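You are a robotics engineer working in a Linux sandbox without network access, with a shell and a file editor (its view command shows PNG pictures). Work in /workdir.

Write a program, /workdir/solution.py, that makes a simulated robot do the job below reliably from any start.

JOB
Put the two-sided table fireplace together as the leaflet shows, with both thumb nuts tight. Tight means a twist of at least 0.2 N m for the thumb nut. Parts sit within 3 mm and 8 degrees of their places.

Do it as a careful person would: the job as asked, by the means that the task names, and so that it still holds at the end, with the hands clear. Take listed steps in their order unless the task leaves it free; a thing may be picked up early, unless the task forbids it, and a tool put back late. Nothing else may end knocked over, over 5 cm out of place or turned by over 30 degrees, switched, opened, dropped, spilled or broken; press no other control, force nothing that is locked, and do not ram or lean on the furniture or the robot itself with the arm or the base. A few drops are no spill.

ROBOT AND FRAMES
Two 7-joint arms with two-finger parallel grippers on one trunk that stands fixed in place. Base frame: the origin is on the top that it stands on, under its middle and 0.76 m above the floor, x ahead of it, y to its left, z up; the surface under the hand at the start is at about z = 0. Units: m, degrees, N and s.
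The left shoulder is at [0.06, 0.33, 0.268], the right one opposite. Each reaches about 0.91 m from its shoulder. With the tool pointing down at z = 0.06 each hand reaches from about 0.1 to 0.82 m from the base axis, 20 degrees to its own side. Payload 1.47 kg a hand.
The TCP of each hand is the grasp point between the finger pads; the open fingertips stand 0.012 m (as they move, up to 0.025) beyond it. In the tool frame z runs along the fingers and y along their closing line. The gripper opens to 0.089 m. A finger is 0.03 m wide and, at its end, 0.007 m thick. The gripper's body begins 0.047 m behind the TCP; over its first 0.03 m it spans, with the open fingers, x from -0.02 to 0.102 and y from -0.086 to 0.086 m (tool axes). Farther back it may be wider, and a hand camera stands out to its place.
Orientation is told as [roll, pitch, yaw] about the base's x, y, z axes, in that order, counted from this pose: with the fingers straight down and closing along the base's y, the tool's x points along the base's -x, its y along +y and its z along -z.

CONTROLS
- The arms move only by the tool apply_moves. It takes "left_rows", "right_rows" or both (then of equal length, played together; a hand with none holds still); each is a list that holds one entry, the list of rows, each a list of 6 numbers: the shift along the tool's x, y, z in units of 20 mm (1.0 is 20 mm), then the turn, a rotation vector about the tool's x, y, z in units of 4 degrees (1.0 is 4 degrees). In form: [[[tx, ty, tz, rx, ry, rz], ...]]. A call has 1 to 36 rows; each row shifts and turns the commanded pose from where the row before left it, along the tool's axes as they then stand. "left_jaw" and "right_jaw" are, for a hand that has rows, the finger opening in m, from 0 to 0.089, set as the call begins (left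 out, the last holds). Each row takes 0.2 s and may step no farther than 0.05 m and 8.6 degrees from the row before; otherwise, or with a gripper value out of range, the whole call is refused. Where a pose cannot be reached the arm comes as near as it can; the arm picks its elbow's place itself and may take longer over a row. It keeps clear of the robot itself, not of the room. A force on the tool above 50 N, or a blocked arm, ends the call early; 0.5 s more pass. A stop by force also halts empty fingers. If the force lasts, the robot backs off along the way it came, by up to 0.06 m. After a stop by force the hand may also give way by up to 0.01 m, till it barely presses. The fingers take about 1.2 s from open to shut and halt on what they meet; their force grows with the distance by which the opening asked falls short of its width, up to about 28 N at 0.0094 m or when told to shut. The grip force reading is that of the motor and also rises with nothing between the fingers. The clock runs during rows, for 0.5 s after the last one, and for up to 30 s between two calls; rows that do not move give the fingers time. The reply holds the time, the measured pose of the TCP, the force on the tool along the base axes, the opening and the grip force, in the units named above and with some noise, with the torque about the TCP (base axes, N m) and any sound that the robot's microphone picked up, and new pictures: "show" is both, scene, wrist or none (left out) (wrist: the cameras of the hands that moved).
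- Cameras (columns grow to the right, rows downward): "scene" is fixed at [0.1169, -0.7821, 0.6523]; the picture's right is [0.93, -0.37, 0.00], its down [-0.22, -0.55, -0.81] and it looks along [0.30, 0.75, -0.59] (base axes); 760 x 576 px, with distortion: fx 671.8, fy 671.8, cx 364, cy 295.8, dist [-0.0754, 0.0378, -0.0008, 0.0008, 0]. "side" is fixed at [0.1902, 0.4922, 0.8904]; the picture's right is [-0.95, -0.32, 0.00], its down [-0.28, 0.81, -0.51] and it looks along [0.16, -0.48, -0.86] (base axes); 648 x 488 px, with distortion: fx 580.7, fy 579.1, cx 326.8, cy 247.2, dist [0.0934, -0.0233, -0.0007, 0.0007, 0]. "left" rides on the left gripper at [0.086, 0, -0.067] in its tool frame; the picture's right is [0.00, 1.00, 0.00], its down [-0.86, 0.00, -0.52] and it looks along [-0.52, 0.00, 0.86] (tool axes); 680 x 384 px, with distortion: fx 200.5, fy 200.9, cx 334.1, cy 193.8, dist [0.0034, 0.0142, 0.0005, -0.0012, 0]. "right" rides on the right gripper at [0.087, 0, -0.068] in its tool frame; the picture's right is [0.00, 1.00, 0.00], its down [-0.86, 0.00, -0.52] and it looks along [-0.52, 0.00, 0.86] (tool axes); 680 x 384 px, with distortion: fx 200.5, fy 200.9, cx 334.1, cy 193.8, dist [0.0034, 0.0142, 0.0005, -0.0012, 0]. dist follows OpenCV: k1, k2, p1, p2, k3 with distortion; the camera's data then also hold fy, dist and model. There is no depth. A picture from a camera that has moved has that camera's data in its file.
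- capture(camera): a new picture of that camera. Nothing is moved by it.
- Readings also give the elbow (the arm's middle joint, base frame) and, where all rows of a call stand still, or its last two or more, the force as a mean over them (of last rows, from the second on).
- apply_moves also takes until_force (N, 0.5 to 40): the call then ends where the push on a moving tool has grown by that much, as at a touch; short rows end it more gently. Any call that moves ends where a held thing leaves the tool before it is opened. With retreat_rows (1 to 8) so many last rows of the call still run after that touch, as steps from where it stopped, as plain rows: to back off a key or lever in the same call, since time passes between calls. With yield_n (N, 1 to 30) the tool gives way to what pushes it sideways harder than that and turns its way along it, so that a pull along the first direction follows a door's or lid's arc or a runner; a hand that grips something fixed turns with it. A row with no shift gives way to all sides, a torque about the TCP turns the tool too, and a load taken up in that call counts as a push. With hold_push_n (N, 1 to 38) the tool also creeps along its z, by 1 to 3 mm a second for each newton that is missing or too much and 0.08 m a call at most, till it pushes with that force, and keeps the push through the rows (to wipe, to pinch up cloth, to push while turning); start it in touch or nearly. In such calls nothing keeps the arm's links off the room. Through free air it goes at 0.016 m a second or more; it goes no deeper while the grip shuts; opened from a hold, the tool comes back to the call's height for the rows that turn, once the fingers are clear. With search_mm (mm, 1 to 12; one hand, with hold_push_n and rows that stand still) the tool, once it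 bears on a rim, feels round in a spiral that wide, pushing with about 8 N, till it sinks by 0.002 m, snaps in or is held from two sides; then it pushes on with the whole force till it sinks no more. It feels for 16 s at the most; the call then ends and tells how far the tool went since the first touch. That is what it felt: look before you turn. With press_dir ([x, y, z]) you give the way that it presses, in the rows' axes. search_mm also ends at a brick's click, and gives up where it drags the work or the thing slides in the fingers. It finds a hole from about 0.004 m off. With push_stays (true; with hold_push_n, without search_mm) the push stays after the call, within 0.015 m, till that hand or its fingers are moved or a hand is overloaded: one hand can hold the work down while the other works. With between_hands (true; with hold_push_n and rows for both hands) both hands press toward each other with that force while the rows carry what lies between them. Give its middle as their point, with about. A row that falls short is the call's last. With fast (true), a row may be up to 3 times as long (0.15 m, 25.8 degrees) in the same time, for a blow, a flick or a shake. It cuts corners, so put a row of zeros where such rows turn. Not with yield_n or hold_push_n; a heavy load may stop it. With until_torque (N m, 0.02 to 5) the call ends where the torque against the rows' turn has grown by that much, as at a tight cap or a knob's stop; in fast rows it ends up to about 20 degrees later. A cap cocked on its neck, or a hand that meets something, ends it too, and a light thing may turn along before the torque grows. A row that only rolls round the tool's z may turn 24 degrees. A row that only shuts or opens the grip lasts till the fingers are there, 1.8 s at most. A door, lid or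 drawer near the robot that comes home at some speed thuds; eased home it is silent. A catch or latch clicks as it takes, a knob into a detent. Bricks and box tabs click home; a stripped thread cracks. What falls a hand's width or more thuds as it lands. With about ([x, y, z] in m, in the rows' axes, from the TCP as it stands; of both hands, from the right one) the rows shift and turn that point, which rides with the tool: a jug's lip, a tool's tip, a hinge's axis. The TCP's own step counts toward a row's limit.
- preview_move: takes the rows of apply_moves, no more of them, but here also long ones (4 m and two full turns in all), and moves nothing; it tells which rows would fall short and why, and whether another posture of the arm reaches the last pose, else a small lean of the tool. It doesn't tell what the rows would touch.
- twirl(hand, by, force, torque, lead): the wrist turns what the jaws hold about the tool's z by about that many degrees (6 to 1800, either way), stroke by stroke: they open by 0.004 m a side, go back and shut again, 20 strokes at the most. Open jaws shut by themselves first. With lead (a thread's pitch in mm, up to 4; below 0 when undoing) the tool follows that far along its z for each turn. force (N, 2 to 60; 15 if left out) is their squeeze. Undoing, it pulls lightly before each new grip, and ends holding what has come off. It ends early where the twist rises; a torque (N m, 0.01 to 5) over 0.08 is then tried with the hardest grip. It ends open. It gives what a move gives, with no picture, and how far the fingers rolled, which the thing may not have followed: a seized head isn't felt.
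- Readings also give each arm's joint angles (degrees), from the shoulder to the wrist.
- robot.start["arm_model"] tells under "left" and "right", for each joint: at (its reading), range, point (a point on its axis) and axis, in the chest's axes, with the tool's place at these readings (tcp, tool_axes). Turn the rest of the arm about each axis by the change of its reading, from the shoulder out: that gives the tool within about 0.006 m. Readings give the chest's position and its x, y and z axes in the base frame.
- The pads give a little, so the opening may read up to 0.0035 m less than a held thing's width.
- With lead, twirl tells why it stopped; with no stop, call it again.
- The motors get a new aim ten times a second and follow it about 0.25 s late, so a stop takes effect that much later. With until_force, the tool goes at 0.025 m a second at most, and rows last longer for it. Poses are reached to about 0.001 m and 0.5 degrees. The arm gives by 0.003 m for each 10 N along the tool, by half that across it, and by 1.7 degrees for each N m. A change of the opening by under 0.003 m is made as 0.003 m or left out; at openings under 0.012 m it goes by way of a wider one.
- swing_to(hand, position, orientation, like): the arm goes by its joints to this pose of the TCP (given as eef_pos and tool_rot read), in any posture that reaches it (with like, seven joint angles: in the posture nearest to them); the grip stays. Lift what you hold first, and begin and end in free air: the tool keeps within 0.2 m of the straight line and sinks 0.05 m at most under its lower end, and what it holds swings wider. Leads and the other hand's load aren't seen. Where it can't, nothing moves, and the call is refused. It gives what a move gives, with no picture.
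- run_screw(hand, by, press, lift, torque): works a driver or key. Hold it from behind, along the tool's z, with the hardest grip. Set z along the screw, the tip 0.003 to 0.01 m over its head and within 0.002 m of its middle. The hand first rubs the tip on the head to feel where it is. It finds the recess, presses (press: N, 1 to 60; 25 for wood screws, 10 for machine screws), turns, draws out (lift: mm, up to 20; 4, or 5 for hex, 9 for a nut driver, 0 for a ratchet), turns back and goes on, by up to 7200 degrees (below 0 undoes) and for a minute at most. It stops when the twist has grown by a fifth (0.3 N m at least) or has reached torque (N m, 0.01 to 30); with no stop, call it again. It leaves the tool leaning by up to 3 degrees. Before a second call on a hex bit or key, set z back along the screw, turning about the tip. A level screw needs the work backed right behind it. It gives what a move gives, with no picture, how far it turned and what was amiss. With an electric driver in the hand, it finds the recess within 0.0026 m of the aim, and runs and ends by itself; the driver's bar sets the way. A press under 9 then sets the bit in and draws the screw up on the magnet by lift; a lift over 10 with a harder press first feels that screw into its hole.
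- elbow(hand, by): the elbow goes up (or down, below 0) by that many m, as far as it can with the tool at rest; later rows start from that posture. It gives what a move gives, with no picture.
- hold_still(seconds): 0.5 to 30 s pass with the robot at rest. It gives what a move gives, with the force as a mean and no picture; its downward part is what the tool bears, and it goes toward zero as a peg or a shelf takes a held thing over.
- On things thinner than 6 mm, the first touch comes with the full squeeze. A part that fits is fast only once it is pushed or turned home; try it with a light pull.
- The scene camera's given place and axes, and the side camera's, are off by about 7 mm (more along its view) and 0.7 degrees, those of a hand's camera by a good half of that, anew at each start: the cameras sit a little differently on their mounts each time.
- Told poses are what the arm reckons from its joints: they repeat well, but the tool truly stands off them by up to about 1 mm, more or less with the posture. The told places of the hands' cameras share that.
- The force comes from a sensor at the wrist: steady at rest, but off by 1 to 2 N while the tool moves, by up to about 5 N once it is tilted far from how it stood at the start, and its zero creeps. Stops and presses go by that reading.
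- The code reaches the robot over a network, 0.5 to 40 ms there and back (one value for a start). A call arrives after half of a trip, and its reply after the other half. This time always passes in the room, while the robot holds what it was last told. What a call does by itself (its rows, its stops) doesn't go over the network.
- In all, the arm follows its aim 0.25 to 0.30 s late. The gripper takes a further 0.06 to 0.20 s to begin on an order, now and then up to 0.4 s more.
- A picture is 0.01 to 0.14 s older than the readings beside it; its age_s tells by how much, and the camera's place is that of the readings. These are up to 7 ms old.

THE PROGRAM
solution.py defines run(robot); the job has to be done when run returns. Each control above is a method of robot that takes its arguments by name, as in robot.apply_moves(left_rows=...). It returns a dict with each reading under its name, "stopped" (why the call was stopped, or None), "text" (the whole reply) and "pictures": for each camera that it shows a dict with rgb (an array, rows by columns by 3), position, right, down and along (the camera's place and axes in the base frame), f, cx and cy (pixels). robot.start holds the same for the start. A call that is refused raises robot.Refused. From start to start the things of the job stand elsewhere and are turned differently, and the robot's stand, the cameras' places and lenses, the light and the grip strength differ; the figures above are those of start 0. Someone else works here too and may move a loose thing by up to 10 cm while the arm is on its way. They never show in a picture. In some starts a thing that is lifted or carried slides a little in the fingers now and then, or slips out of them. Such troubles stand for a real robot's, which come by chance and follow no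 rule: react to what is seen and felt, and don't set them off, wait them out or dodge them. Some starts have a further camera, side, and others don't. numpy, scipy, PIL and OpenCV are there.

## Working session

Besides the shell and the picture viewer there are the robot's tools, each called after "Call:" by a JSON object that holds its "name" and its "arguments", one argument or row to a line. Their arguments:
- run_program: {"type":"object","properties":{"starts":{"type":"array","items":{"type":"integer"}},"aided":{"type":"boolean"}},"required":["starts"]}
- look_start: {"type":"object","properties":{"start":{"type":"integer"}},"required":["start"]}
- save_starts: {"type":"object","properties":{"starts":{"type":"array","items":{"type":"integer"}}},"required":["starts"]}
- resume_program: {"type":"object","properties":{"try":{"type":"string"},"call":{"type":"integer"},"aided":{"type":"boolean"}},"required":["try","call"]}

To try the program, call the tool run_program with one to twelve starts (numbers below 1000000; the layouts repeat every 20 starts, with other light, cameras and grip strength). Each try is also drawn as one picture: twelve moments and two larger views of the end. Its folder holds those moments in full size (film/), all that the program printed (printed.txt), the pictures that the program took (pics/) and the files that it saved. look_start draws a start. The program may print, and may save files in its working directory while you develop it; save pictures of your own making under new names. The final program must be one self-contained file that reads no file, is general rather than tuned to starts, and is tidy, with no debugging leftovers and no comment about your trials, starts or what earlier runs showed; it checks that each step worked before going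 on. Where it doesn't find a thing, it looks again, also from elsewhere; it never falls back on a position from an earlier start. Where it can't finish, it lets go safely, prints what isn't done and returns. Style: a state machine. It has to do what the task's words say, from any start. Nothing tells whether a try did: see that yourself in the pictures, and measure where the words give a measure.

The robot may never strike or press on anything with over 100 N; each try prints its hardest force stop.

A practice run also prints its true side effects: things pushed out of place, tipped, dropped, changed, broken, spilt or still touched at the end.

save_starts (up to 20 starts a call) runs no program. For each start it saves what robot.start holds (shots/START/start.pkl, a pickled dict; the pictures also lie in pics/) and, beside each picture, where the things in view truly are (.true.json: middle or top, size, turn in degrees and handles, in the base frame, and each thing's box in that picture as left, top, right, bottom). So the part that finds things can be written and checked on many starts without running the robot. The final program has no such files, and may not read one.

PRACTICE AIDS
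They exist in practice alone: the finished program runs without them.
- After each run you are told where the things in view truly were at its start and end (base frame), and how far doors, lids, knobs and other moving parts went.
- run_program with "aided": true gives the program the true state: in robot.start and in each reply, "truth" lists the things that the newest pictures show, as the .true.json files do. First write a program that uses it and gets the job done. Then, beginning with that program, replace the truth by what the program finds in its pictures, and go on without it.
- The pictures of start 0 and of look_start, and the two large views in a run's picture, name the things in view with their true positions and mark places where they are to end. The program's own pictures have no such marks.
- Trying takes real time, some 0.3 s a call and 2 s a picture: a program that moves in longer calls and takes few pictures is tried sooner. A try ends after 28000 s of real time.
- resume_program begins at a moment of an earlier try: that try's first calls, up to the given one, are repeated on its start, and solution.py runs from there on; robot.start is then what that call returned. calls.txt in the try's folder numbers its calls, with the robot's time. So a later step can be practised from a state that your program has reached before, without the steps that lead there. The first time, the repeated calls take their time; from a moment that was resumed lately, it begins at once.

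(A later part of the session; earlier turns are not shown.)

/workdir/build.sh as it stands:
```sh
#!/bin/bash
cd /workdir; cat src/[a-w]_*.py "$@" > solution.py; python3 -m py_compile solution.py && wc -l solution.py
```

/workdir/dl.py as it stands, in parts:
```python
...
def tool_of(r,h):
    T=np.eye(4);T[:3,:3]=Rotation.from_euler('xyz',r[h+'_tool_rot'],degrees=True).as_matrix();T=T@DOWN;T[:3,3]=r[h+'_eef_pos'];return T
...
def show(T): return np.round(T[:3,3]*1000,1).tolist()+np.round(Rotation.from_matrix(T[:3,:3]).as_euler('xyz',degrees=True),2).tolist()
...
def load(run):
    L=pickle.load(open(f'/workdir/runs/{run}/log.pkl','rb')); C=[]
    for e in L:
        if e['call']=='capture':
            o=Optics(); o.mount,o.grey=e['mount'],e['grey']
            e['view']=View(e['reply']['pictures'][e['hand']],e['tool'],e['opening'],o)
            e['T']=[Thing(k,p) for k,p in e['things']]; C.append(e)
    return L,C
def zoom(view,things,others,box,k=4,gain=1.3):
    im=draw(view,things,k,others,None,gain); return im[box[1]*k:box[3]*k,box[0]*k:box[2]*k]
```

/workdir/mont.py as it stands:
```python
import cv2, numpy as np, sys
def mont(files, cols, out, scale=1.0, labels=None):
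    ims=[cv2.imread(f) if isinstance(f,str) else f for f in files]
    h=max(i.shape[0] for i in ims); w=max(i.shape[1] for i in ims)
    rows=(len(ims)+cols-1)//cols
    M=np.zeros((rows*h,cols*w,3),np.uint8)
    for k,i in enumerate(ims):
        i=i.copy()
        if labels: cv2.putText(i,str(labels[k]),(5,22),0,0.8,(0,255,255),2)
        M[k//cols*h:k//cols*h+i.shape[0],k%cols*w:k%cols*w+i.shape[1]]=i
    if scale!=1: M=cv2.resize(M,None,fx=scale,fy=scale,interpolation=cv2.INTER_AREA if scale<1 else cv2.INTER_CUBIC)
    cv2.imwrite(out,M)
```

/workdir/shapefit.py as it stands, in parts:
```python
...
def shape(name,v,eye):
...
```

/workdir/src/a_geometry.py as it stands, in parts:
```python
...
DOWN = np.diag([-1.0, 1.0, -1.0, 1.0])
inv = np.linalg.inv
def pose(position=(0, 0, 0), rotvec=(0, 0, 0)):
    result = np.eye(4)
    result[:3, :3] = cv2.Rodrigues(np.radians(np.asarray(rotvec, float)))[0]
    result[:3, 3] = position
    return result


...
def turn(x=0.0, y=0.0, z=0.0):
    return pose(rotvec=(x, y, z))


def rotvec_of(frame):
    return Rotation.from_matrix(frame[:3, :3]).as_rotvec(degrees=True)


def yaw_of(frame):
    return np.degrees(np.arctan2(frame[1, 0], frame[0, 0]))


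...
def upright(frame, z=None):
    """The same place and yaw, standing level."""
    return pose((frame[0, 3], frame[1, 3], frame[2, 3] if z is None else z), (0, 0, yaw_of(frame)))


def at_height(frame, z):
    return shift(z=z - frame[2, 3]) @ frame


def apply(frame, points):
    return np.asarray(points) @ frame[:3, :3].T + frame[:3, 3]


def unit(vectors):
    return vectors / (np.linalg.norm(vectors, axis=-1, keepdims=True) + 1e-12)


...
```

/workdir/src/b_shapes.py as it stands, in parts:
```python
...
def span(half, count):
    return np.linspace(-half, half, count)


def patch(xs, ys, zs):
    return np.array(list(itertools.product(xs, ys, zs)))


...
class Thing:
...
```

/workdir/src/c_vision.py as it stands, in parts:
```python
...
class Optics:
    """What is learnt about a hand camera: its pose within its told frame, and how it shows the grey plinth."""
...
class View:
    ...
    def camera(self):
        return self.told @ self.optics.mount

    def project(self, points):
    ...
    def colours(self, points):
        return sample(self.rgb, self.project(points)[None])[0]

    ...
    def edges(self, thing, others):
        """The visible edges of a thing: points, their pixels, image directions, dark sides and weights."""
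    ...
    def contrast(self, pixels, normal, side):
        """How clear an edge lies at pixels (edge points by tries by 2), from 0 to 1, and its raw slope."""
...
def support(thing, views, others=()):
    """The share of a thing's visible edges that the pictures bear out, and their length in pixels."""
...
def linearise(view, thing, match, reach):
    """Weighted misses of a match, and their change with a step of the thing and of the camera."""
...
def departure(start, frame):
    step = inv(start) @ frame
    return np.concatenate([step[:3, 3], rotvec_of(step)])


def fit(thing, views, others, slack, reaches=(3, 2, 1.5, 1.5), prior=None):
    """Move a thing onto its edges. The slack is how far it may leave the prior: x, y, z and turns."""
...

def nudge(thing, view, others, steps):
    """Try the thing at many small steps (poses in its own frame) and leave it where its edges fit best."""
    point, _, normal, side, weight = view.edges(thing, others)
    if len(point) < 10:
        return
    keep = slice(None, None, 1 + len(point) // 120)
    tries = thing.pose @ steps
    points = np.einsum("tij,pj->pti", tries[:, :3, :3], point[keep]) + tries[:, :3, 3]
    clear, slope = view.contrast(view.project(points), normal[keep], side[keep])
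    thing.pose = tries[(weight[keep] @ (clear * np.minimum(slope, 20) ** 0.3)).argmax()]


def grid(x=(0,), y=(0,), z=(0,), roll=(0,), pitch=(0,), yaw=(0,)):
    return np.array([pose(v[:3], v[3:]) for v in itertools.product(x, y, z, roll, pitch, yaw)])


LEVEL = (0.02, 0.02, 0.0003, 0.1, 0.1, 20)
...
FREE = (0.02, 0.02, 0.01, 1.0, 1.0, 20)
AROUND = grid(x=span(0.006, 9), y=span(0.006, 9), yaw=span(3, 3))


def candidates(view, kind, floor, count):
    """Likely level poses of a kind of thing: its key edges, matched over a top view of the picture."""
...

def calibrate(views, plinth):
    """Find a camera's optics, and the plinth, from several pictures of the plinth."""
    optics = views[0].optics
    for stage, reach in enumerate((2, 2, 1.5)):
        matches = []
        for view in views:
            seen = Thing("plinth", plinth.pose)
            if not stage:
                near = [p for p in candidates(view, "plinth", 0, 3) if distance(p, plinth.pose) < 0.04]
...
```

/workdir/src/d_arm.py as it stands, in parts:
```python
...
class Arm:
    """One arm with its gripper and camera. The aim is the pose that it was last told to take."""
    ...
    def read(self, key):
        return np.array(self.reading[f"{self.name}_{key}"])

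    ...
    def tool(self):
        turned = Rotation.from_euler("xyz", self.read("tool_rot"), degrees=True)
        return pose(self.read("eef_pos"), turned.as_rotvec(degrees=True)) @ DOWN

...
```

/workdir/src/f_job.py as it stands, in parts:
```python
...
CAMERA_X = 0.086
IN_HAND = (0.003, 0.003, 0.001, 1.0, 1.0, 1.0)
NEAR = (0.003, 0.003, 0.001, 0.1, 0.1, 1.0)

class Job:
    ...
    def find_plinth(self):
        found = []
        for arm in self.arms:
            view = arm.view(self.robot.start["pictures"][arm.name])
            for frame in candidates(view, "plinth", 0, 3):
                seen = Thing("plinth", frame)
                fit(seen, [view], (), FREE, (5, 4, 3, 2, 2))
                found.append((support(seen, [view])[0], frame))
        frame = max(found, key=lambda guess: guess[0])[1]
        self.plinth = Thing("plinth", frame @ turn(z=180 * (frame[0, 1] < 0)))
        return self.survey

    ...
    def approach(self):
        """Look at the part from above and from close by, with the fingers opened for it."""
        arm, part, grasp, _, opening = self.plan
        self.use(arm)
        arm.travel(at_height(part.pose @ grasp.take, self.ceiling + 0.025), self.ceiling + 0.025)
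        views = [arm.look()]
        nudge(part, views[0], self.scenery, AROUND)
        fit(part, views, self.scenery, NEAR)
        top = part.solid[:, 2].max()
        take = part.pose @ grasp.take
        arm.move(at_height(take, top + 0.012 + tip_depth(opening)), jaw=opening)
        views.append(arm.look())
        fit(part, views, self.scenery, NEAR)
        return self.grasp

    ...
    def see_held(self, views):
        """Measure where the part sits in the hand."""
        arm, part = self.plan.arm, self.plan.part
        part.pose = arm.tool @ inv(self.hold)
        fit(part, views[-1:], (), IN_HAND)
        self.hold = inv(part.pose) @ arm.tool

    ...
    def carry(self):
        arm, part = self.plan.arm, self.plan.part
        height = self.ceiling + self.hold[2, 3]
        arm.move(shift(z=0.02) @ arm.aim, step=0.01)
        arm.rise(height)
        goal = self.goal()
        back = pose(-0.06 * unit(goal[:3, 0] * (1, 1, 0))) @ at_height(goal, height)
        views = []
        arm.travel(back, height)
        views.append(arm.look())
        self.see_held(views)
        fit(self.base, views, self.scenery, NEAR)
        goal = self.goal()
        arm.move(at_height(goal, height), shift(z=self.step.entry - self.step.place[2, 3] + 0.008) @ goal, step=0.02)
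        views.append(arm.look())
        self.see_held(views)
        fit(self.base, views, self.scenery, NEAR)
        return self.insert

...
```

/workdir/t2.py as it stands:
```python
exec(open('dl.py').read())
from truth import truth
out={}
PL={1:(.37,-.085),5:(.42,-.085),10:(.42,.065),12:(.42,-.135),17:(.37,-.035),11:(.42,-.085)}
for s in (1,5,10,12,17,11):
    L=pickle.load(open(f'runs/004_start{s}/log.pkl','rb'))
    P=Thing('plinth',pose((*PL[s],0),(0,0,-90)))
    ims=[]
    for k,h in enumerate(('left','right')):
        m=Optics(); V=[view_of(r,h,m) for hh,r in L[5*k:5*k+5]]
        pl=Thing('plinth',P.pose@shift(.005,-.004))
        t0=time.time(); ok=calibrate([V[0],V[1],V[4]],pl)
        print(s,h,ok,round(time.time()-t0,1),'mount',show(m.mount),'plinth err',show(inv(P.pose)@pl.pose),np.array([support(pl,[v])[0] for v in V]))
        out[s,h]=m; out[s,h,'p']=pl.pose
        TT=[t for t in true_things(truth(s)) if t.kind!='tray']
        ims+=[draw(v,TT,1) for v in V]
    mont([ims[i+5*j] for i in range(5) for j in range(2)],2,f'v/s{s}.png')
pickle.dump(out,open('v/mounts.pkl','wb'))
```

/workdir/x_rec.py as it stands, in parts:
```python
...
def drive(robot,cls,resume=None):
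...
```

View /workdir/v/m.png

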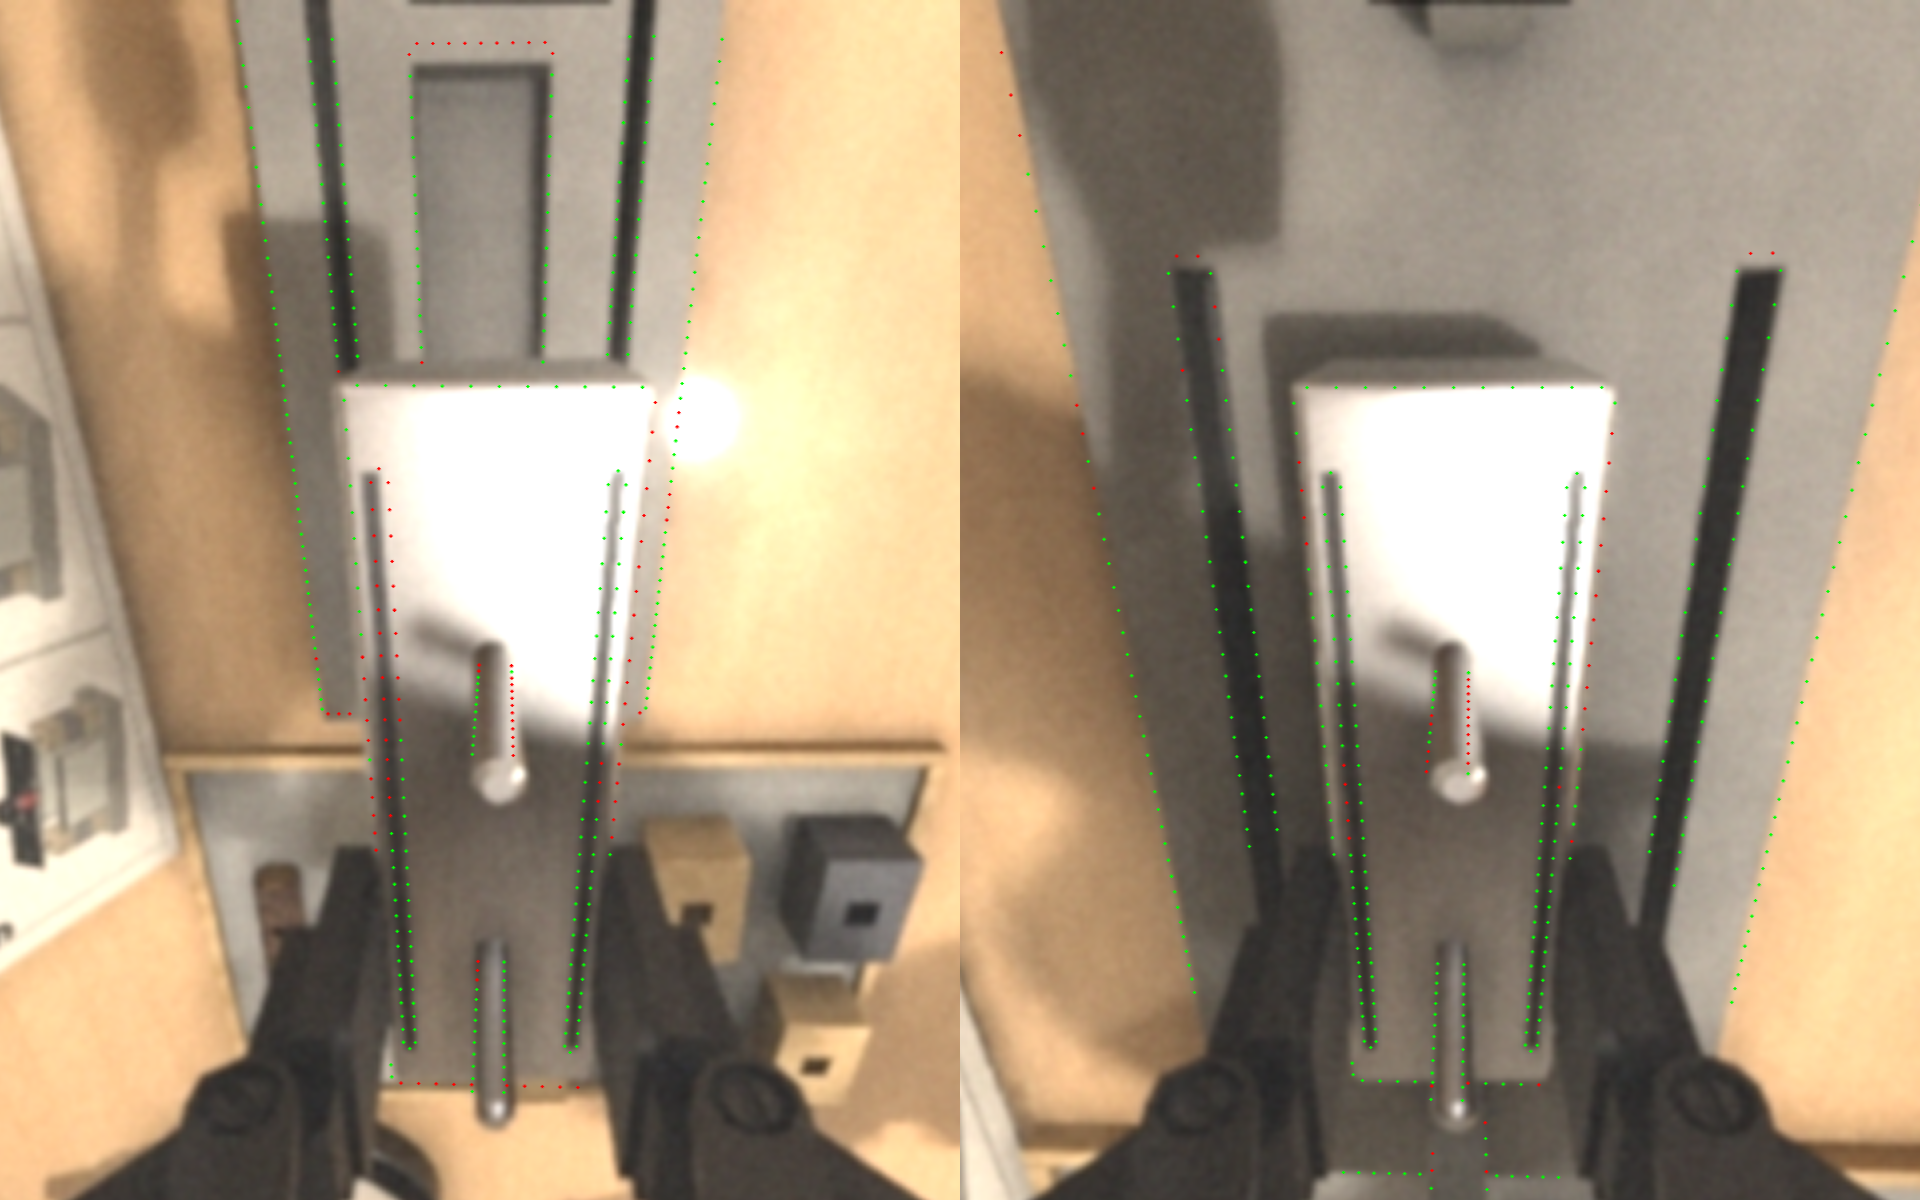

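```bash
cd /workdir && cat > t9.py <<'E'
exec(open('dl.py').read())
L,C=load('005_start0')
print(show(C[0]['T'][0].pose))
for k in (0,5):
    o=Optics(); V=[e['view'] for e in C[k:k+5]]
    for v in V: v.optics=o
    pl=Thing('plinth',C[0]['T'][0].pose)
    for it in range(3):
        ok=calibrate(V[:3],pl); print(ok,show(o.mount),show(pl.pose),np.array([support(pl,[v])[0] for v in V]))
    for v in V+([e['view'] for e in C[10:]] if k==0 else []):
        v.optics=o; t=Thing('plinth',pl.pose); fit(t,[v],(),FREE,(8,6,4,3,2,2,1.5)); print('   ',show(t.pose),np.round(support(t,[v]),2),show(v.tool)[:3],round(yaw_of(v.tool@DOWN)))
E
python3 t9.py
```

```text
[427.0, -34.7, 0.0, 0.0, 0.0, -89.68]
True [-2.7, 4.4, -9.6, -0.01, 0.32, -1.15] [420.6, -35.2, 0.0, -0.1, 0.06, -88.58] [0.8  0.75 0.78 0.06 0.12]
True [-1.6, 4.4, -10.5, 0.23, -0.18, 0.04] [420.3, -34.8, -0.0, -0.06, 0.04, -89.89] [0.8  0.85 0.83 0.68 0.74]
True [-1.6, 4.4, -10.5, 0.23, -0.18, 0.04] [420.3, -34.8, -0.0, -0.06, 0.04, -89.89] [0.8  0.84 0.83 0.68 0.74]
    [420.1, -34.8, -0.1, -0.1, 0.11, -89.82] [   0.8 1254.1] [452.3, -69.0, 210.5] 10
    [420.5, -34.4, -0.5, -0.04, 0.22, -89.92] [  0.86 821.32] [426.5, -49.2, 300.2] 90
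    [420.4, -34.8, 0.4, -0.02, 0.13, -89.96] [   0.83 1247.89] [411.1, 35.6, 209.5] 180
    [420.9, -35.4, 0.5, -0.43, 0.08, -89.76] [  0.82 155.38] [380.9, 201.2, 259.8] 90
    [421.2, -34.7, 0.5, 0.08, -0.06, -89.79] [   0.85 1087.19] [414.4, 224.4, 260.1] -180
    [420.3, -34.8, -0.0, -0.06, 0.04, -89.89] [0. 0.] [455.9, 259.1, 205.0] 93
    [420.3, -34.8, -0.0, -0.06, 0.04, -89.89] [0. 0.] [457.6, 259.7, 100.5] 93
    [420.8, -34.4, 0.9, 0.0, 0.03, -89.92] [   0.59 1084.7 ] [419.9, 46.6, 225.3] 90
    [420.6, -34.6, 0.6, 0.23, -0.05, -89.89] [   0.76 1210.43] [421.7, -12.5, 88.4] 90
True [-2.1, -3.8, -2.9, 0.22, 0.2, -0.03] [420.3, -36.7, 0.0, -0.03, 0.06, -90.16] [0.85 0.87 0.88 0.67 0.86]
True [-2.1, -3.8, -2.9, 0.22, 0.2, -0.03] [420.3, -36.7, 0.0, -0.03, 0.06, -90.16] [0.84 0.87 0.88 0.67 0.86]
True [-2.1, -3.8, -2.9, 0.22, 0.2, -0.03] [420.3, -36.7, 0.0, -0.03, 0.06, -90.16] [0.85 0.87 0.88 0.68 0.86]
    [420.2, -36.6, 0.3, -0.04, 0.14, -90.11] [   0.85 1294.52] [445.9, -0.4, 209.6] -10
    [420.4, -36.6, -0.5, 0.0, 0.16, -90.14] [  0.87 857.28] [421.5, -21.2, 299.9] -90
    [420.2, -36.6, -0.0, -0.06, 0.09, -90.19] [   0.88 1327.52] [404.7, -104.5, 210.7] 180
    [420.6, -36.2, 1.5, -0.14, -0.04, -90.27] [  0.84 153.91] [380.1, -273.1, 259.6] -90
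    [420.1, -35.7, -1.0, -0.08, -0.01, -90.13] [   0.88 1086.86] [413.6, -296.8, 260.0] -180
```

```bash
cd /workdir && cat > t9.py <<'E'
exec(open('dl.py').read())
L,C=load('005_start0')
o=Optics(); V=[e['view'] for e in C[:3]]
for v in V:
    v.optics=o
    for c in candidates(v,'plinth',0,3)[:2]:
        t=Thing('plinth',c); fit(t,[v],(),FREE,(6,5,4,3,2,2)); a=show(t.pose),support(t,[v])[0]
        t=Thing('plinth',c); fit(t,[v],(),(.03,.03,.03,1,1,20),(10,10,8,8,6,6,4,3,2,2)); print(show(c),a,show(t.pose),support(t,[v])[0])
E
python3 t9.py
```

```text
[420.0, -35.5, 0.0, 0.0, 0.0, 90.32] ([422.1, -32.2, -10.7, 0.33, -0.42, 90.34], np.float64(0.8063658878362027)) [422.3, -31.9, -10.9, -0.04, -0.29, 90.33] 0.804558119251738
[420.0, 24.5, 0.0, 0.0, 0.0, 90.32] ([420.5, 30.5, -8.2, 1.79, -0.69, 90.54], np.float64(0.40475709635616597)) [420.6, 30.6, -8.2, 1.85, -0.65, 90.44] 0.4096410255535924
[418.8, -34.2, 0.0, 0.0, 0.0, 90.32] ([417.8, -35.4, -10.9, 0.19, 1.06, 90.26], np.float64(0.7718025329696461)) [417.8, -31.2, -11.4, 0.16, -0.43, 90.21] 0.8552847013651197
[418.8, 16.8, 0.0, 0.0, 0.0, 90.32] ([417.8, 16.4, -10.1, -0.24, -0.59, 90.2], np.float64(0.5565359250838621)) [418.7, 16.1, -9.8, -1.78, -0.35, 90.11] 0.5578100062124762
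[420.7, -38.4, 0.0, 0.0, 0.0, 90.32] ([420.8, -39.6, -4.8, -2.02, 1.77, 90.9], np.float64(0.6489730736417054)) [420.7, -39.5, -5.0, -2.13, 1.85, 90.88] 0.6463701156002039
[444.7, -38.4, 0.0, 0.0, 0.0, 90.32] ([444.4, -39.8, -2.6, -0.8, 0.32, 90.23], np.float64(0.2775328151513468)) [444.7, -41.2, -5.5, -1.98, 1.35, 91.23] 0.2873207013603353
```

```bash
cd /workdir && python3 - <<'E'
p='src/c_vision.py'; s=open(p).read()
a=s.index('def nudge('); b=s.index('LEVEL =')
s=s[:a]+'''def nudge(thing, view, others, reach, depth=0.0, swing=0.0):
    """Try a thing at small steps sideways, along the line of sight and in yaw; leave it where it fits best."""
    point, pixel, normal, side, weight = view.edges(thing, others)
    if len(point) < 10:
        return
    keep = slice(None, None, 1 + len(point) // 200)
    sight = apply(inv(thing.pose), view.camera[:3, 3]) - thing.shape.plane * Z
    fine = 1.2 * np.linalg.norm(sight) / view.focal[0]
    radius = np.linalg.norm(point[:, :2], axis=1).max()
    across, along, yaws = (span(half, 2 * min(int(np.ceil(half / step)), 8) + 1) for half, step in
                           ((reach, fine), (depth, fine * np.linalg.norm(sight) / radius), (swing, np.degrees(fine / radius))))
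    offsets = patch(across, across, along) @ np.array([X, Y, unit(sight)])
    best = []
    for yaw in yaws:
        points = apply(turn(z=yaw), point[keep])[:, None] + offsets
        clear, slope = view.contrast(view.project(apply(thing.pose, points)), normal[keep], side[keep])
        marks = weight[keep] @ (clear * np.minimum(slope, 20) ** 0.3)
        best.append((marks.max(), yaw, *offsets[marks.argmax()]))
    _, yaw, *offset = max(best)
    thing.pose = thing.pose @ pose(offset, (0, 0, yaw))


'''+s[b:]
s=s.replace("AROUND = grid(x=span(0.006, 9), y=span(0.006, 9), yaw=span(3, 3))\n","")
a=s.index('def calibrate(')
s=s[:a]+'''def spot_plinth(view, frames):
    """The best fit of the plinth to one picture from some rough poses, with its support."""
    fits = []
    for frame in frames:
        seen = Thing("plinth", frame)
        nudge(seen, view, (), 0.005, 0.018, 1.5)
        fit(seen, [view], (), FREE, (3, 3, 2, 2, 1.5))
        fits.append((support(seen, [view])[0], seen))
    return max(fits, key=lambda guess: guess[0], default=(0, None))


def calibrate(views, plinth):
    """Find a camera's optics, and the plinth, from several pictures of the plinth."""
    optics = views[0].optics
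    for stage in range(3):
        matches = []
        for view in views:
            frames = [plinth.pose] if stage else candidates(view, "plinth", 0, 3)
            frames = [f @ turn(z=180 * (f[:3, 0] @ plinth.pose[:3, 0] < 0)) for f in frames]
            mark, seen = spot_plinth(view, frames)
            if mark < 0.55:
                return False
            matches.append(view.match(seen, (), 1.5))
            if not stage:
                plinth.pose = upright(seen.pose, 0)
        slack = np.concatenate([LEVEL, [0.01] * 3, [1] * 3] + [[0.0002] * 3 + [0.04] * 3] * len(views))
        for width in (60, 20, 6, 3, 2):
            normal, right = np.diag(1 / slack ** 2), np.zeros(len(slack))
            right[:6] = departure(upright(plinth.pose, 0), plinth.pose) / slack[:6] ** 2
            for i, (view, match) in enumerate(zip(views, matches)):
                miss, by_thing, by_camera = linearise(view, plinth, match, width)
                change = np.zeros((len(miss), len(slack)))
                change[:, :6], change[:, 6:12], change[:, 12 + 6 * i:18 + 6 * i] = by_thing, by_camera, by_camera
                normal, right = normal + change.T @ change, right + change.T @ miss
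            step = -np.linalg.solve(normal, right)
            plinth.pose = plinth.pose @ pose(step[:3], step[3:6])
            optics.mount = optics.mount @ pose(step[6:9], step[9:12])
    optics.grey = np.median(np.vstack([view.colours(apply(plinth.pose, plinth.shape.skin)) for view in views]), 0)
    return min(support(plinth, [view])[0] for view in views) > 0.55


'''
open(p,'w').write(s)

p='src/f_job.py'; s=open(p).read()
s=s.replace('''            for frame in candidates(view, "plinth", 0, 3):
                seen = Thing("plinth", frame)
                fit(seen, [view], (), FREE, (5, 4, 3, 2, 2))
                found.append((support(seen, [view])[0], frame))
        frame = max(found, key=lambda guess: guess[0])[1]
''','''            found.append(spot_plinth(view, candidates(view, "plinth", 0, 3)))
        frame = upright(max(found, key=lambda guess: guess[0])[1].pose, 0)
''')
s=s.replace("nudge(part, views[0], self.scenery, AROUND)","nudge(part, views[0], self.scenery, 0.006, swing=3)")
s=s.replace("        fit(part, views[-1:], (), IN_HAND)\n",'''        axes = np.abs(self.hold[:3, :3])
        nudge(part, views[-1], (), 0.002)
        fit(part, views[-1:], (), np.concatenate([axes @ IN_HAND[:3], axes @ IN_HAND[3:]]))
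''')
s=s.replace("IN_HAND = (0.003, 0.003, 0.001, 1.0, 1.0, 1.0)","IN_HAND = (0.002, 0.001, 0.0005, 0.05, 0.1, 0.5)").replace("NEAR = (0.003, 0.003, 0.001, 0.1, 0.1, 1.0)","NEAR = (0.003, 0.003, 0.001, 0.05, 0.05, 1.0)")
s=s.replace('''        self.see_held(views)
        fit(self.base, views, self.scenery, NEAR)
        goal''','''        self.see_held(views)
        nudge(self.base, views[0], self.scenery, 0.004, swing=1)
        fit(self.base, views, self.scenery, NEAR)
        goal''')
open(p,'w').write(s)
E
python3 t2.py | cut -c1-150; cat > t9.py <<'E'
exec(open('dl.py').read())
L,C=load('005_start0')
for k in (0,5):
    o=Optics(); V=[e['view'] for e in C[k:k+5]]
    for v in V: v.optics=o
    pl=Thing('plinth',C[0]['T'][0].pose)
    ok=calibrate(V[:3],pl); print(ok,show(o.mount),show(pl.pose),np.array([support(pl,[v])[0] for v in V]))
E
python3 t9.py; ./build.sh x_rec.py x_probe.py
```

```text
1 left True 7.1 mount [-0.2, 5.2, 0.2, -0.07, 0.11, -0.21] plinth err [-0.3, 0.0, -0.0, 0.05, -0.04, -0.21] [0.77 0.82 0.56 0.8  0.8 ]
1 right True 6.4 mount [-4.1, 3.7, -4.3, 0.09, -0.25, 0.45] plinth err [1.2, 0.6, -0.0, 0.07, -0.02, -0.02] [0.81 0.83 0.63 0.79 0.83]
5 left True 6.7 mount [6.1, 0.4, -8.6, 0.25, -0.04, 0.21] plinth err [0.6, -0.6, 0.0, -0.1, 0.02, -0.67] [0.82 0.86 0.21 0.26 0.86]
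5 right True 6.7 mount [5.7, -0.2, -3.3, 0.26, 0.08, 0.61] plinth err [0.5, -0.2, 0.0, -0.04, 0.06, -0.4] [0.79 0.81 0.22 0.2  0.82]
10 left True 6.6 mount [-3.6, -3.1, -3.2, 0.45, 0.19, -0.7] plinth err [1.0, 0.5, 0.0, 0.15, -0.13, 0.36] [0.83 0.87 0.42 0.35 0.86]
10 right True 6.7 mount [-0.1, 0.4, -7.2, 0.25, 0.11, 0.11] plinth err [-0.0, -1.0, -0.0, -0.01, -0.05, 0.05] [0.8  0.84 0.65 0.8  0.83]
12 left True 6.4 mount [-3.4, -6.8, 7.5, -0.14, -0.27, -0.13] plinth err [0.2, -0.5, -0.0, -0.12, -0.05, -0.15] [0.81 0.84 0.67 0.75 0.87]
12 right True 6.4 mount [3.2, 5.4, -12.4, -0.27, 0.07, -0.51] plinth err [-0.6, -1.0, 0.0, 0.03, -0.0, -0.12] [0.82 0.86 0.52 0.73 0.85]
17 left True 7.0 mount [1.4, -1.9, 3.8, 0.07, -0.05, 0.32] plinth err [0.2, -0.7, 0.0, -0.04, 0.01, -0.2] [0.81 0.8  0.52 0.7  0.8 ]
17 right True 6.6 mount [-2.8, -0.6, -4.8, 0.41, 0.34, 0.18] plinth err [-0.2, -0.1, -0.0, -0.11, -0.06, -0.15] [0.85 0.85 0.62 0.77 0.86]
11 left True 6.9 mount [-1.5, -3.1, 2.9, 0.22, 0.32, -0.29] plinth err [-0.4, 0.1, 0.0, -0.06, 0.14, 0.01] [0.8  0.83 0.66 0.8  0.8 ]
11 right True 6.8 mount [-2.0, 2.9, -5.9, 0.07, 0.14, -0.45] plinth err [0.1, -1.3, -0.0, -0.06, 0.07, 0.75] [0.81 0.87 0.18 0.28 0.84]
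True [-1.3, 3.8, -10.7, 0.13, -0.29, 0.21] [420.3, -34.8, -0.0, -0.11, 0.08, -90.1] [0.79 0.84 0.83 0.6  0.84]
True [-2.0, -3.7, -2.9, 0.22, 0.18, -0.02] [420.3, -36.7, 0.0, -0.04, 0.07, -90.18] [0.84 0.87 0.88 0.68 0.85]
1202 solution.py
```

Call:
{"name": "run_program", "arguments": {
  "starts": [0]
}}

```text
start 0: the program ran to its end; ended at 256 s after 161 calls; force stops 0; side effects: fire log is still touched; picture: runs/006_start0/film.png
truly, at the start (base frame, m): burner middle [0.458, 0.233, 0.035], turned -88.0 degrees; brown log middle [0.516, 0.233, 0.014], turned -92.0 degrees; white log middle [0.294, -0.213, 0.014], turned -1.0 degrees; sandstone block middle [0.26, 0.281, 0.023], turned -2.0 degrees; sandstone block middle [0.4, 0.185, 0.023], turned -1.0 degrees; slate block middle [0.26, 0.185, 0.023], turned 0.0 degrees; slate block middle [0.33, 0.281, 0.023], turned 1.0 degrees; sandstone block middle [0.4, 0.281, 0.023], turned 2.0 degrees; sandstone block middle [0.33, 0.185, 0.023], turned 3.0 degrees; glass pane middle [0.464, -0.211, 0.066], turned -1.0 degrees; glass pane middle [0.464, -0.253, 0.066], turned -1.0 degrees; fireplace hood middle [0.387, -0.349, 0.029], turned -1.0 degrees; thumb nut middle [0.29, -0.259, 0.013], turned 3.0 degrees; thumb nut middle [0.365, -0.213, 0.013], turned -73.0 degrees; kettle lid middle [0.534, 0.446, 0.215], turned to -0.0 degrees (shut 0.0, open 82.0); fireplace plinth middle [0.42, -0.035, 0.078], turned -90.0 degrees
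truly, at the end (base frame, m): burner middle [0.421, -0.036, 0.051], turned -90.0 degrees; brown log middle [0.422, -0.036, 0.06], turned -90.0 degrees; white log middle [0.423, -0.036, 0.081], turned 90.0 degrees; sandstone block middle [0.26, 0.281, 0.023], turned -2.0 degrees; sandstone block middle [0.4, 0.185, 0.023], turned -1.0 degrees; slate block middle [0.26, 0.185, 0.023], turned 0.0 degrees; slate block middle [0.33, 0.281, 0.023], turned 1.0 degrees; sandstone block middle [0.4, 0.281, 0.023], turned 2.0 degrees; sandstone block middle [0.33, 0.185, 0.023], turned 3.0 degrees; glass pane middle [0.464, -0.211, 0.066], turned -1.0 degrees; glass pane middle [0.464, -0.253, 0.066], turned -1.0 degrees; fireplace hood middle [0.387, -0.349, 0.029], turned -1.0 degrees; thumb nut middle [0.29, -0.259, 0.013], turned 3.0 degrees; thumb nut middle [0.365, -0.213, 0.013], turned -73.0 degrees; fireplace plinth middle [0.42, -0.035, 0.078], turned -90.0 degrees; leaflet middle [0.655, -0.035, 0.133], turned -90.0 degrees
truly, parts that move: kettle lid turns from 0 (shut) to 82 (open) degrees: -0 at the start, -0 to -0 on the way, -0 at the end
-- call 23 step 0
burner left w 0.034 F [-0.8  0.5  1.3] dz -0.4 z 4.0
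 held [0.2, -0.2, 1.3, 0.0, 0.0, -0.3] wt -1.9
  in [ 0.9  0.3 16.1] True [-0.4 -0.3  0.1]
  in [ 1.  -0.2 16.4] True [-0.2 -0.5 -0.2]
  in [ 1.   0.8 16.3] True [-0.2 -0.2  0. ]
  in [0.5 1.1 1.4] True [-0.3 -0.2  0.4]
  walls [[0.0, -0.4, -1.1, 0.7], [0.4, 0.4, -0.8, 0.3]]
-- call 71 step 1
brown log left w 0.02 F [ 0.5 -0.2  0.1] dz -0.1 z 6.6
 held [0.4, -0.3, -0.0, 0.0, 0.0, -0.2] wt -0.2
  in [ 0.8 -0.6  3.4] True [-0.4  0.1  1. ]
  walls [[1.9, -1.3, -0.8, 0.5], [0.3, -0.7, -1.6, 1.0]]
-- call 102 step 2
white log right w 0.02 F [0.  0.1 0.1] dz 0.0 z 8.0
 held [1.5, 0.3, -0.6, 0.0, 0.1, -0.4] wt 0.0
  in [ 0.9 -0.2  5.2] True [ 0.6 -0.6  0.4]
  in [ 2.2 -0.8  5.8] True [-0.7  1.4  0. ]
  in [ 1.7 -0.2  5.2] True [ 0.4 -1.3  0.5]
  in [ 0.4 -0.3  5.1] True [ 0.9 -0.6  0.3]
  in [-0.  -1.1  7.5] True [ 1.2  1.7 -0.9]
  in [ 0.8 -1.1  5.8] True [ 1.3  1.5 -1.3]
  in [ 1.5 -0.6  5.2] True [ 0.2 -0.5  0.3]
^^^^^^^^^^^^^^^^^^^^^^^^^^^
  File "solution.py", line 805, in settle
    self.move(pose(miss * (1, 1, 0)) @ self.aim)
    ~~~~~~~~~^^^^^^^^^^^^^^^^^^^^^^^^^^^^^^^^^^^
  File "solution.py", line 796, in move
    self.arrived(self.send(goals, **options))
    ~~~~~~~~~~~~^^^^^^^^^^^^^^^^^^^^^^^^^^^^^
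  File "solution.py", line 765, in arrived
    raise Trouble(f"the {self.name} hand did not get where it was sent ({stopped})")
<run_path>.Trouble: the right hand did not get where it was sent (None)
```

```bash
cd /workdir
cat > t10.py <<'E'
exec(open('dl.py').read())
L,C=load(sys.argv[1])
class R: pass
R.start=pickle.load(open(f'shots/0/start.pkl','rb')); A={n:Arm(R,n) for n in('left','right')}
aim={n:A[n].tool for n in A}; q={n:A[n].read('joint angles') for n in A}; good={n:True for n in A}
for e in L:
    a,r=e['args'],e['reply']
    if e['call']=='swing_to':
        h=a['hand']; aim[h]=pose(a['position'],Rotation.from_euler('xyz',a['orientation'],degrees=True).as_rotvec(degrees=True))@DOWN; d=None
    elif e['call']=='apply_moves':
        h='left' if 'left_rows' in a else 'right'; a0=aim[h]
        for row in a[h+'_rows'][0]: aim[h]=aim[h]@pose(np.array(row[:3])*.02,np.array(row[3:])*4)
        d=(aim[h]-a0)[:3,3]*1e3
    else: continue
    T=tool_of(r,h); q1=np.array(r[h+'_joint angles'])
    if int(sys.argv[2])<=e['n']<=int(sys.argv[3]): print(e['n'],e['state'][:5],h[0],'sw' if d is None else np.round(d,1),a.get('until_force',''),'S' if r['stopped'] else '','err',np.round((T-aim[h])[:3,3]*1e3,1),np.round(rotvec_of(T@inv(aim[h])),1),'dq',np.round(q1-q[h],1),round(r['t'],1))
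    if r['stopped']: aim[h]=at_height(aim[h],T[2,3])
    q[h]=q1
E
python3 t10.py 006_start0 26 60
```

```text
26 appro l sw   err [-0.3 -0.5 -0.4] [0.2 0.  0. ] dq [ 40.9  14.8   0.   22.7  -0.4 -37.3  43.2] 112.4
28 appro l [  -0.9    0.4 -107.7]   err [-0.  -0.1 -0.5] [ 0.1  0.1 -0. ] dq [  0.   10.8  -0.1   8.5  -0.1 -19.1  -0.5] 114.1
30 grasp l [ 0.1 -0.  -0. ]   err [-0.1 -0.1 -0.3] [ 0.1  0.1 -0.1] dq [ 0.  -0.1  0.  -0.1  0.   0.   0. ] 115.0
31 grasp l [  0.    0.  -48.1] 3  err [ 0.1 -0.3 -0.4] [ 0.1  0.2 -0.1] dq [-0.1  7.3  0.1  1.5 -0.2 -8.7  0.1] 118.1
32 grasp l [0. 0. 0.]   err [-0.1 -0.3 -0.4] [ 0.1  0.2 -0.1] dq [0. 0. 0. 0. 0. 0. 0.] 119.5
33 carry l [-0. -0. 20.]   err [-0.2 -0.3 -0. ] [ 0.2  0.2 -0.1] dq [-0.1 -3.2  0.1 -0.5  0.   3.7  0.1] 120.6
34 carry l [  0.    0.  155.6]   err [-0.4  0.  -0.7] [ 0.2  0.2 -0.1] dq [ -0.1 -16.    0.  -11.6   0.3  27.7  -0.3] 122.0
35 carry l sw   err [0.4 1.5 0.1] [ 0.1 -0.   0.1] dq [ 23.5  10.2   4.1 -10.9   0.    0.5  25.6] 124.0
37 carry l [  -1.2  -58.1 -136.7]   err [0.  0.3 0.4] [ 0.1 -0.  -0.3] dq [  7.   17.8  -1.3   2.   -1.7 -19.7   6.7] 127.5
39 inser l [ 0.1 -0.3 -4.8]   err [-0.5 -0.2  0.3] [0.2 0.  0. ] dq [ 0.1  0.7  0.   0.  -0.2 -0.6  0.7] 128.3
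40 inser l [0.5 0.2 0. ]   err [0.4 0.2 0.8] [0.2 0.  0. ] dq [-0.1  0.  -0.1 -0.1  0.1  0.1 -0.2] 129.1
41 inser l [-0.8 -0.4 -0. ]   err [-0.4 -0.1 -0.1] [0.2 0.  0. ] dq [ 0.1  0.   0.1  0.2 -0.1 -0.2  0.2] 129.8
42 inser l [0.8 0.3 0. ]   err [0.6 0.1 0.5] [0.2 0.  0. ] dq [-0.1  0.   0.  -0.2  0.1  0.1 -0.2] 130.6
43 inser l [  0.  -0. -33.] 4 S err [ 0.5  0.1 28.1] [0.2 0.  0. ] dq [-0.1  0.7  0.   0.1 -0.2 -0.7  0.2] 131.8
44 inser l [-0. -0.  3.]   err [ 0.3  0.  -0.2] [0.2 0.  0. ] dq [ 0.  -0.4  0.1  0.   0.1  0.4 -0.1] 132.6
45 inser l [1. 0. 0.]   err [ 0.5 -0.3  0.2] [0.2 0.  0. ] dq [ 0.   0.1  0.  -0.3  0.   0.1  0. ] 133.3
46 inser l [-0.5  0.3  0. ]   err [-0.5 -0.3 -0.7] [0.2 0.  0. ] dq [ 0.  -0.1  0.   0.3 -0.1 -0.2  0.1] 134.1
47 inser l [ 1.   0.1 -0. ]   err [ 0.1  0.5 -0.1] [0.2 0.  0. ] dq [-0.1  0.1  0.  -0.1  0.1  0.1 -0.2] 134.8
48 inser l [-0.6 -0.8 -0. ]   err [0.1 0.3 0.3] [0.2 0.  0. ] dq [ 0.1  0.   0.  -0.1 -0.1  0.1  0.1] 135.6
49 inser l [  0.   -0.  -31.1] 4 S err [-0.2  0.2 28.4] [0.2 0.  0. ] dq [-0.1  0.3  0.1  0.1  0.  -0.4  0.1] 136.6
50 inser l [-0. -0.  3.]   err [ 0.6 -0.   0.3] [0.2 0.  0. ] dq [ 0.  -0.3  0.  -0.2  0.   0.5 -0.1] 137.4
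51 inser l [-0.4  1.4  0. ]   err [0.2 0.1 0.2] [0.2 0.  0. ] dq [-0.1 -0.2  0.   0.3  0.  -0.1 -0.1] 138.1
52 inser l [  0.   -0.  -31.4] 4 S err [ 0.1 -0.2 28.3] [0.2 0.  0. ] dq [-0.1  0.4  0.1  0.1 -0.1 -0.5  0.2] 139.2
53 inser l [-0. -0.  3.]   err [-0.1  0.1  0.3] [0.2 0.  0. ] dq [ 0.  -0.4  0.   0.   0.1  0.4 -0.1] 140.0
54 inser l [-1. -0. -0.]   err [0.8 0.1 0.1] [0.2 0.  0. ] dq [0. 0. 0. 0. 0. 0. 0.] 140.7
55 inser l [-0.8 -0.1 -0. ]   err [-0.1 -0.3  0.3] [0.2 0.  0. ] dq [ 0.1 -0.2  0.1  0.1  0.   0.   0.2] 141.5
56 inser l [ 0.9  0.4 -0. ]   err [-0.3 -0.1 -0.1] [0.2 0.  0. ] dq [-0.1  0.1 -0.1  0.1  0.  -0.1 -0.1] 142.2
57 inser l [ 0.2 -0.3 -0. ]   err [0.2 0.1 0.1] [0.2 0.  0. ] dq [ 0.   0.   0.  -0.2  0.   0.1  0. ] 143.0
58 inser l [  0.   -0.  -31.3] 4 S err [ 0.4  0.  13.4] [0.2 0.  0. ] dq [-0.1  2.2  0.1  0.5 -0.4 -2.6  0.2] 144.9
59 inser l [ 0. -0.  2.]   err [ 0.3  0.  -0.1] [0.2 0.  0. ] dq [ 0.  -0.3  0.   0.   0.   0.2  0. ] 145.6
60 inser l [ 0. -3. -0.] 1.0 S err [ 0.4  1.9 -0.2] [0.2 0.  0. ] dq [ 0.1  0.2  0.  -0.2 -0.1  0.1  0.2] 147.6
```

```bash
cd /workdir
cat > t9.py <<'E'
exec(open('dl.py').read())
L,C=load('006_start0')
print([(i,e['n'],e['state'],e['part']) for i,e in enumerate(C)][10:])
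ims=[]
for i in (15,17,19,21):
    e=C[i]; v=e['view']; k=e['part']
    b=[t for t in e['T'] if t.kind==k][0]
    if e['hold'] is not None: b.pose=e['tool']@inv(e['hold'])
    fit(b,[v],(),NEAR); print(show(b.pose),support(b,[v]))
    ims.append(zoom(v,[b],[b],(275,80,395,280) if e['hold'] is not None else (275,40,395,240),4))
mont(ims,4,'v/m.png')
E
python3 t9.py
```

```text
[(10, 27, 'approach', 'burner'), (11, 29, 'approach', 'burner'), (12, 36, 'carry', 'burner'), (13, 38, 'carry', 'burner'), (14, 73, 'approach', 'brown log'), (15, 75, 'approach', 'brown log'), (16, 82, 'carry', 'brown log'), (17, 84, 'carry', 'brown log'), (18, 106, 'approach', 'white log'), (19, 108, 'approach', 'white log'), (20, 118, 'carry', 'white log'), (21, 120, 'carry', 'white log')]
[516.1, 232.7, 6.6, -0.01, 0.01, 87.49] (np.float64(0.7364278531093914), np.float64(588.2626049597943))
[420.0, -34.4, 86.5, -0.1, -0.27, 89.21] (np.float64(0.7188741843831273), np.float64(572.8998273639133))
[294.4, -214.6, 8.0, -0.0, 0.01, 178.79] (np.float64(0.8015435511611501), np.float64(552.4457252114292))
[420.8, -37.2, 85.3, -0.0, 0.06, -90.42] (np.float64(0.7279128583944219), np.float64(542.1284986906728))
```

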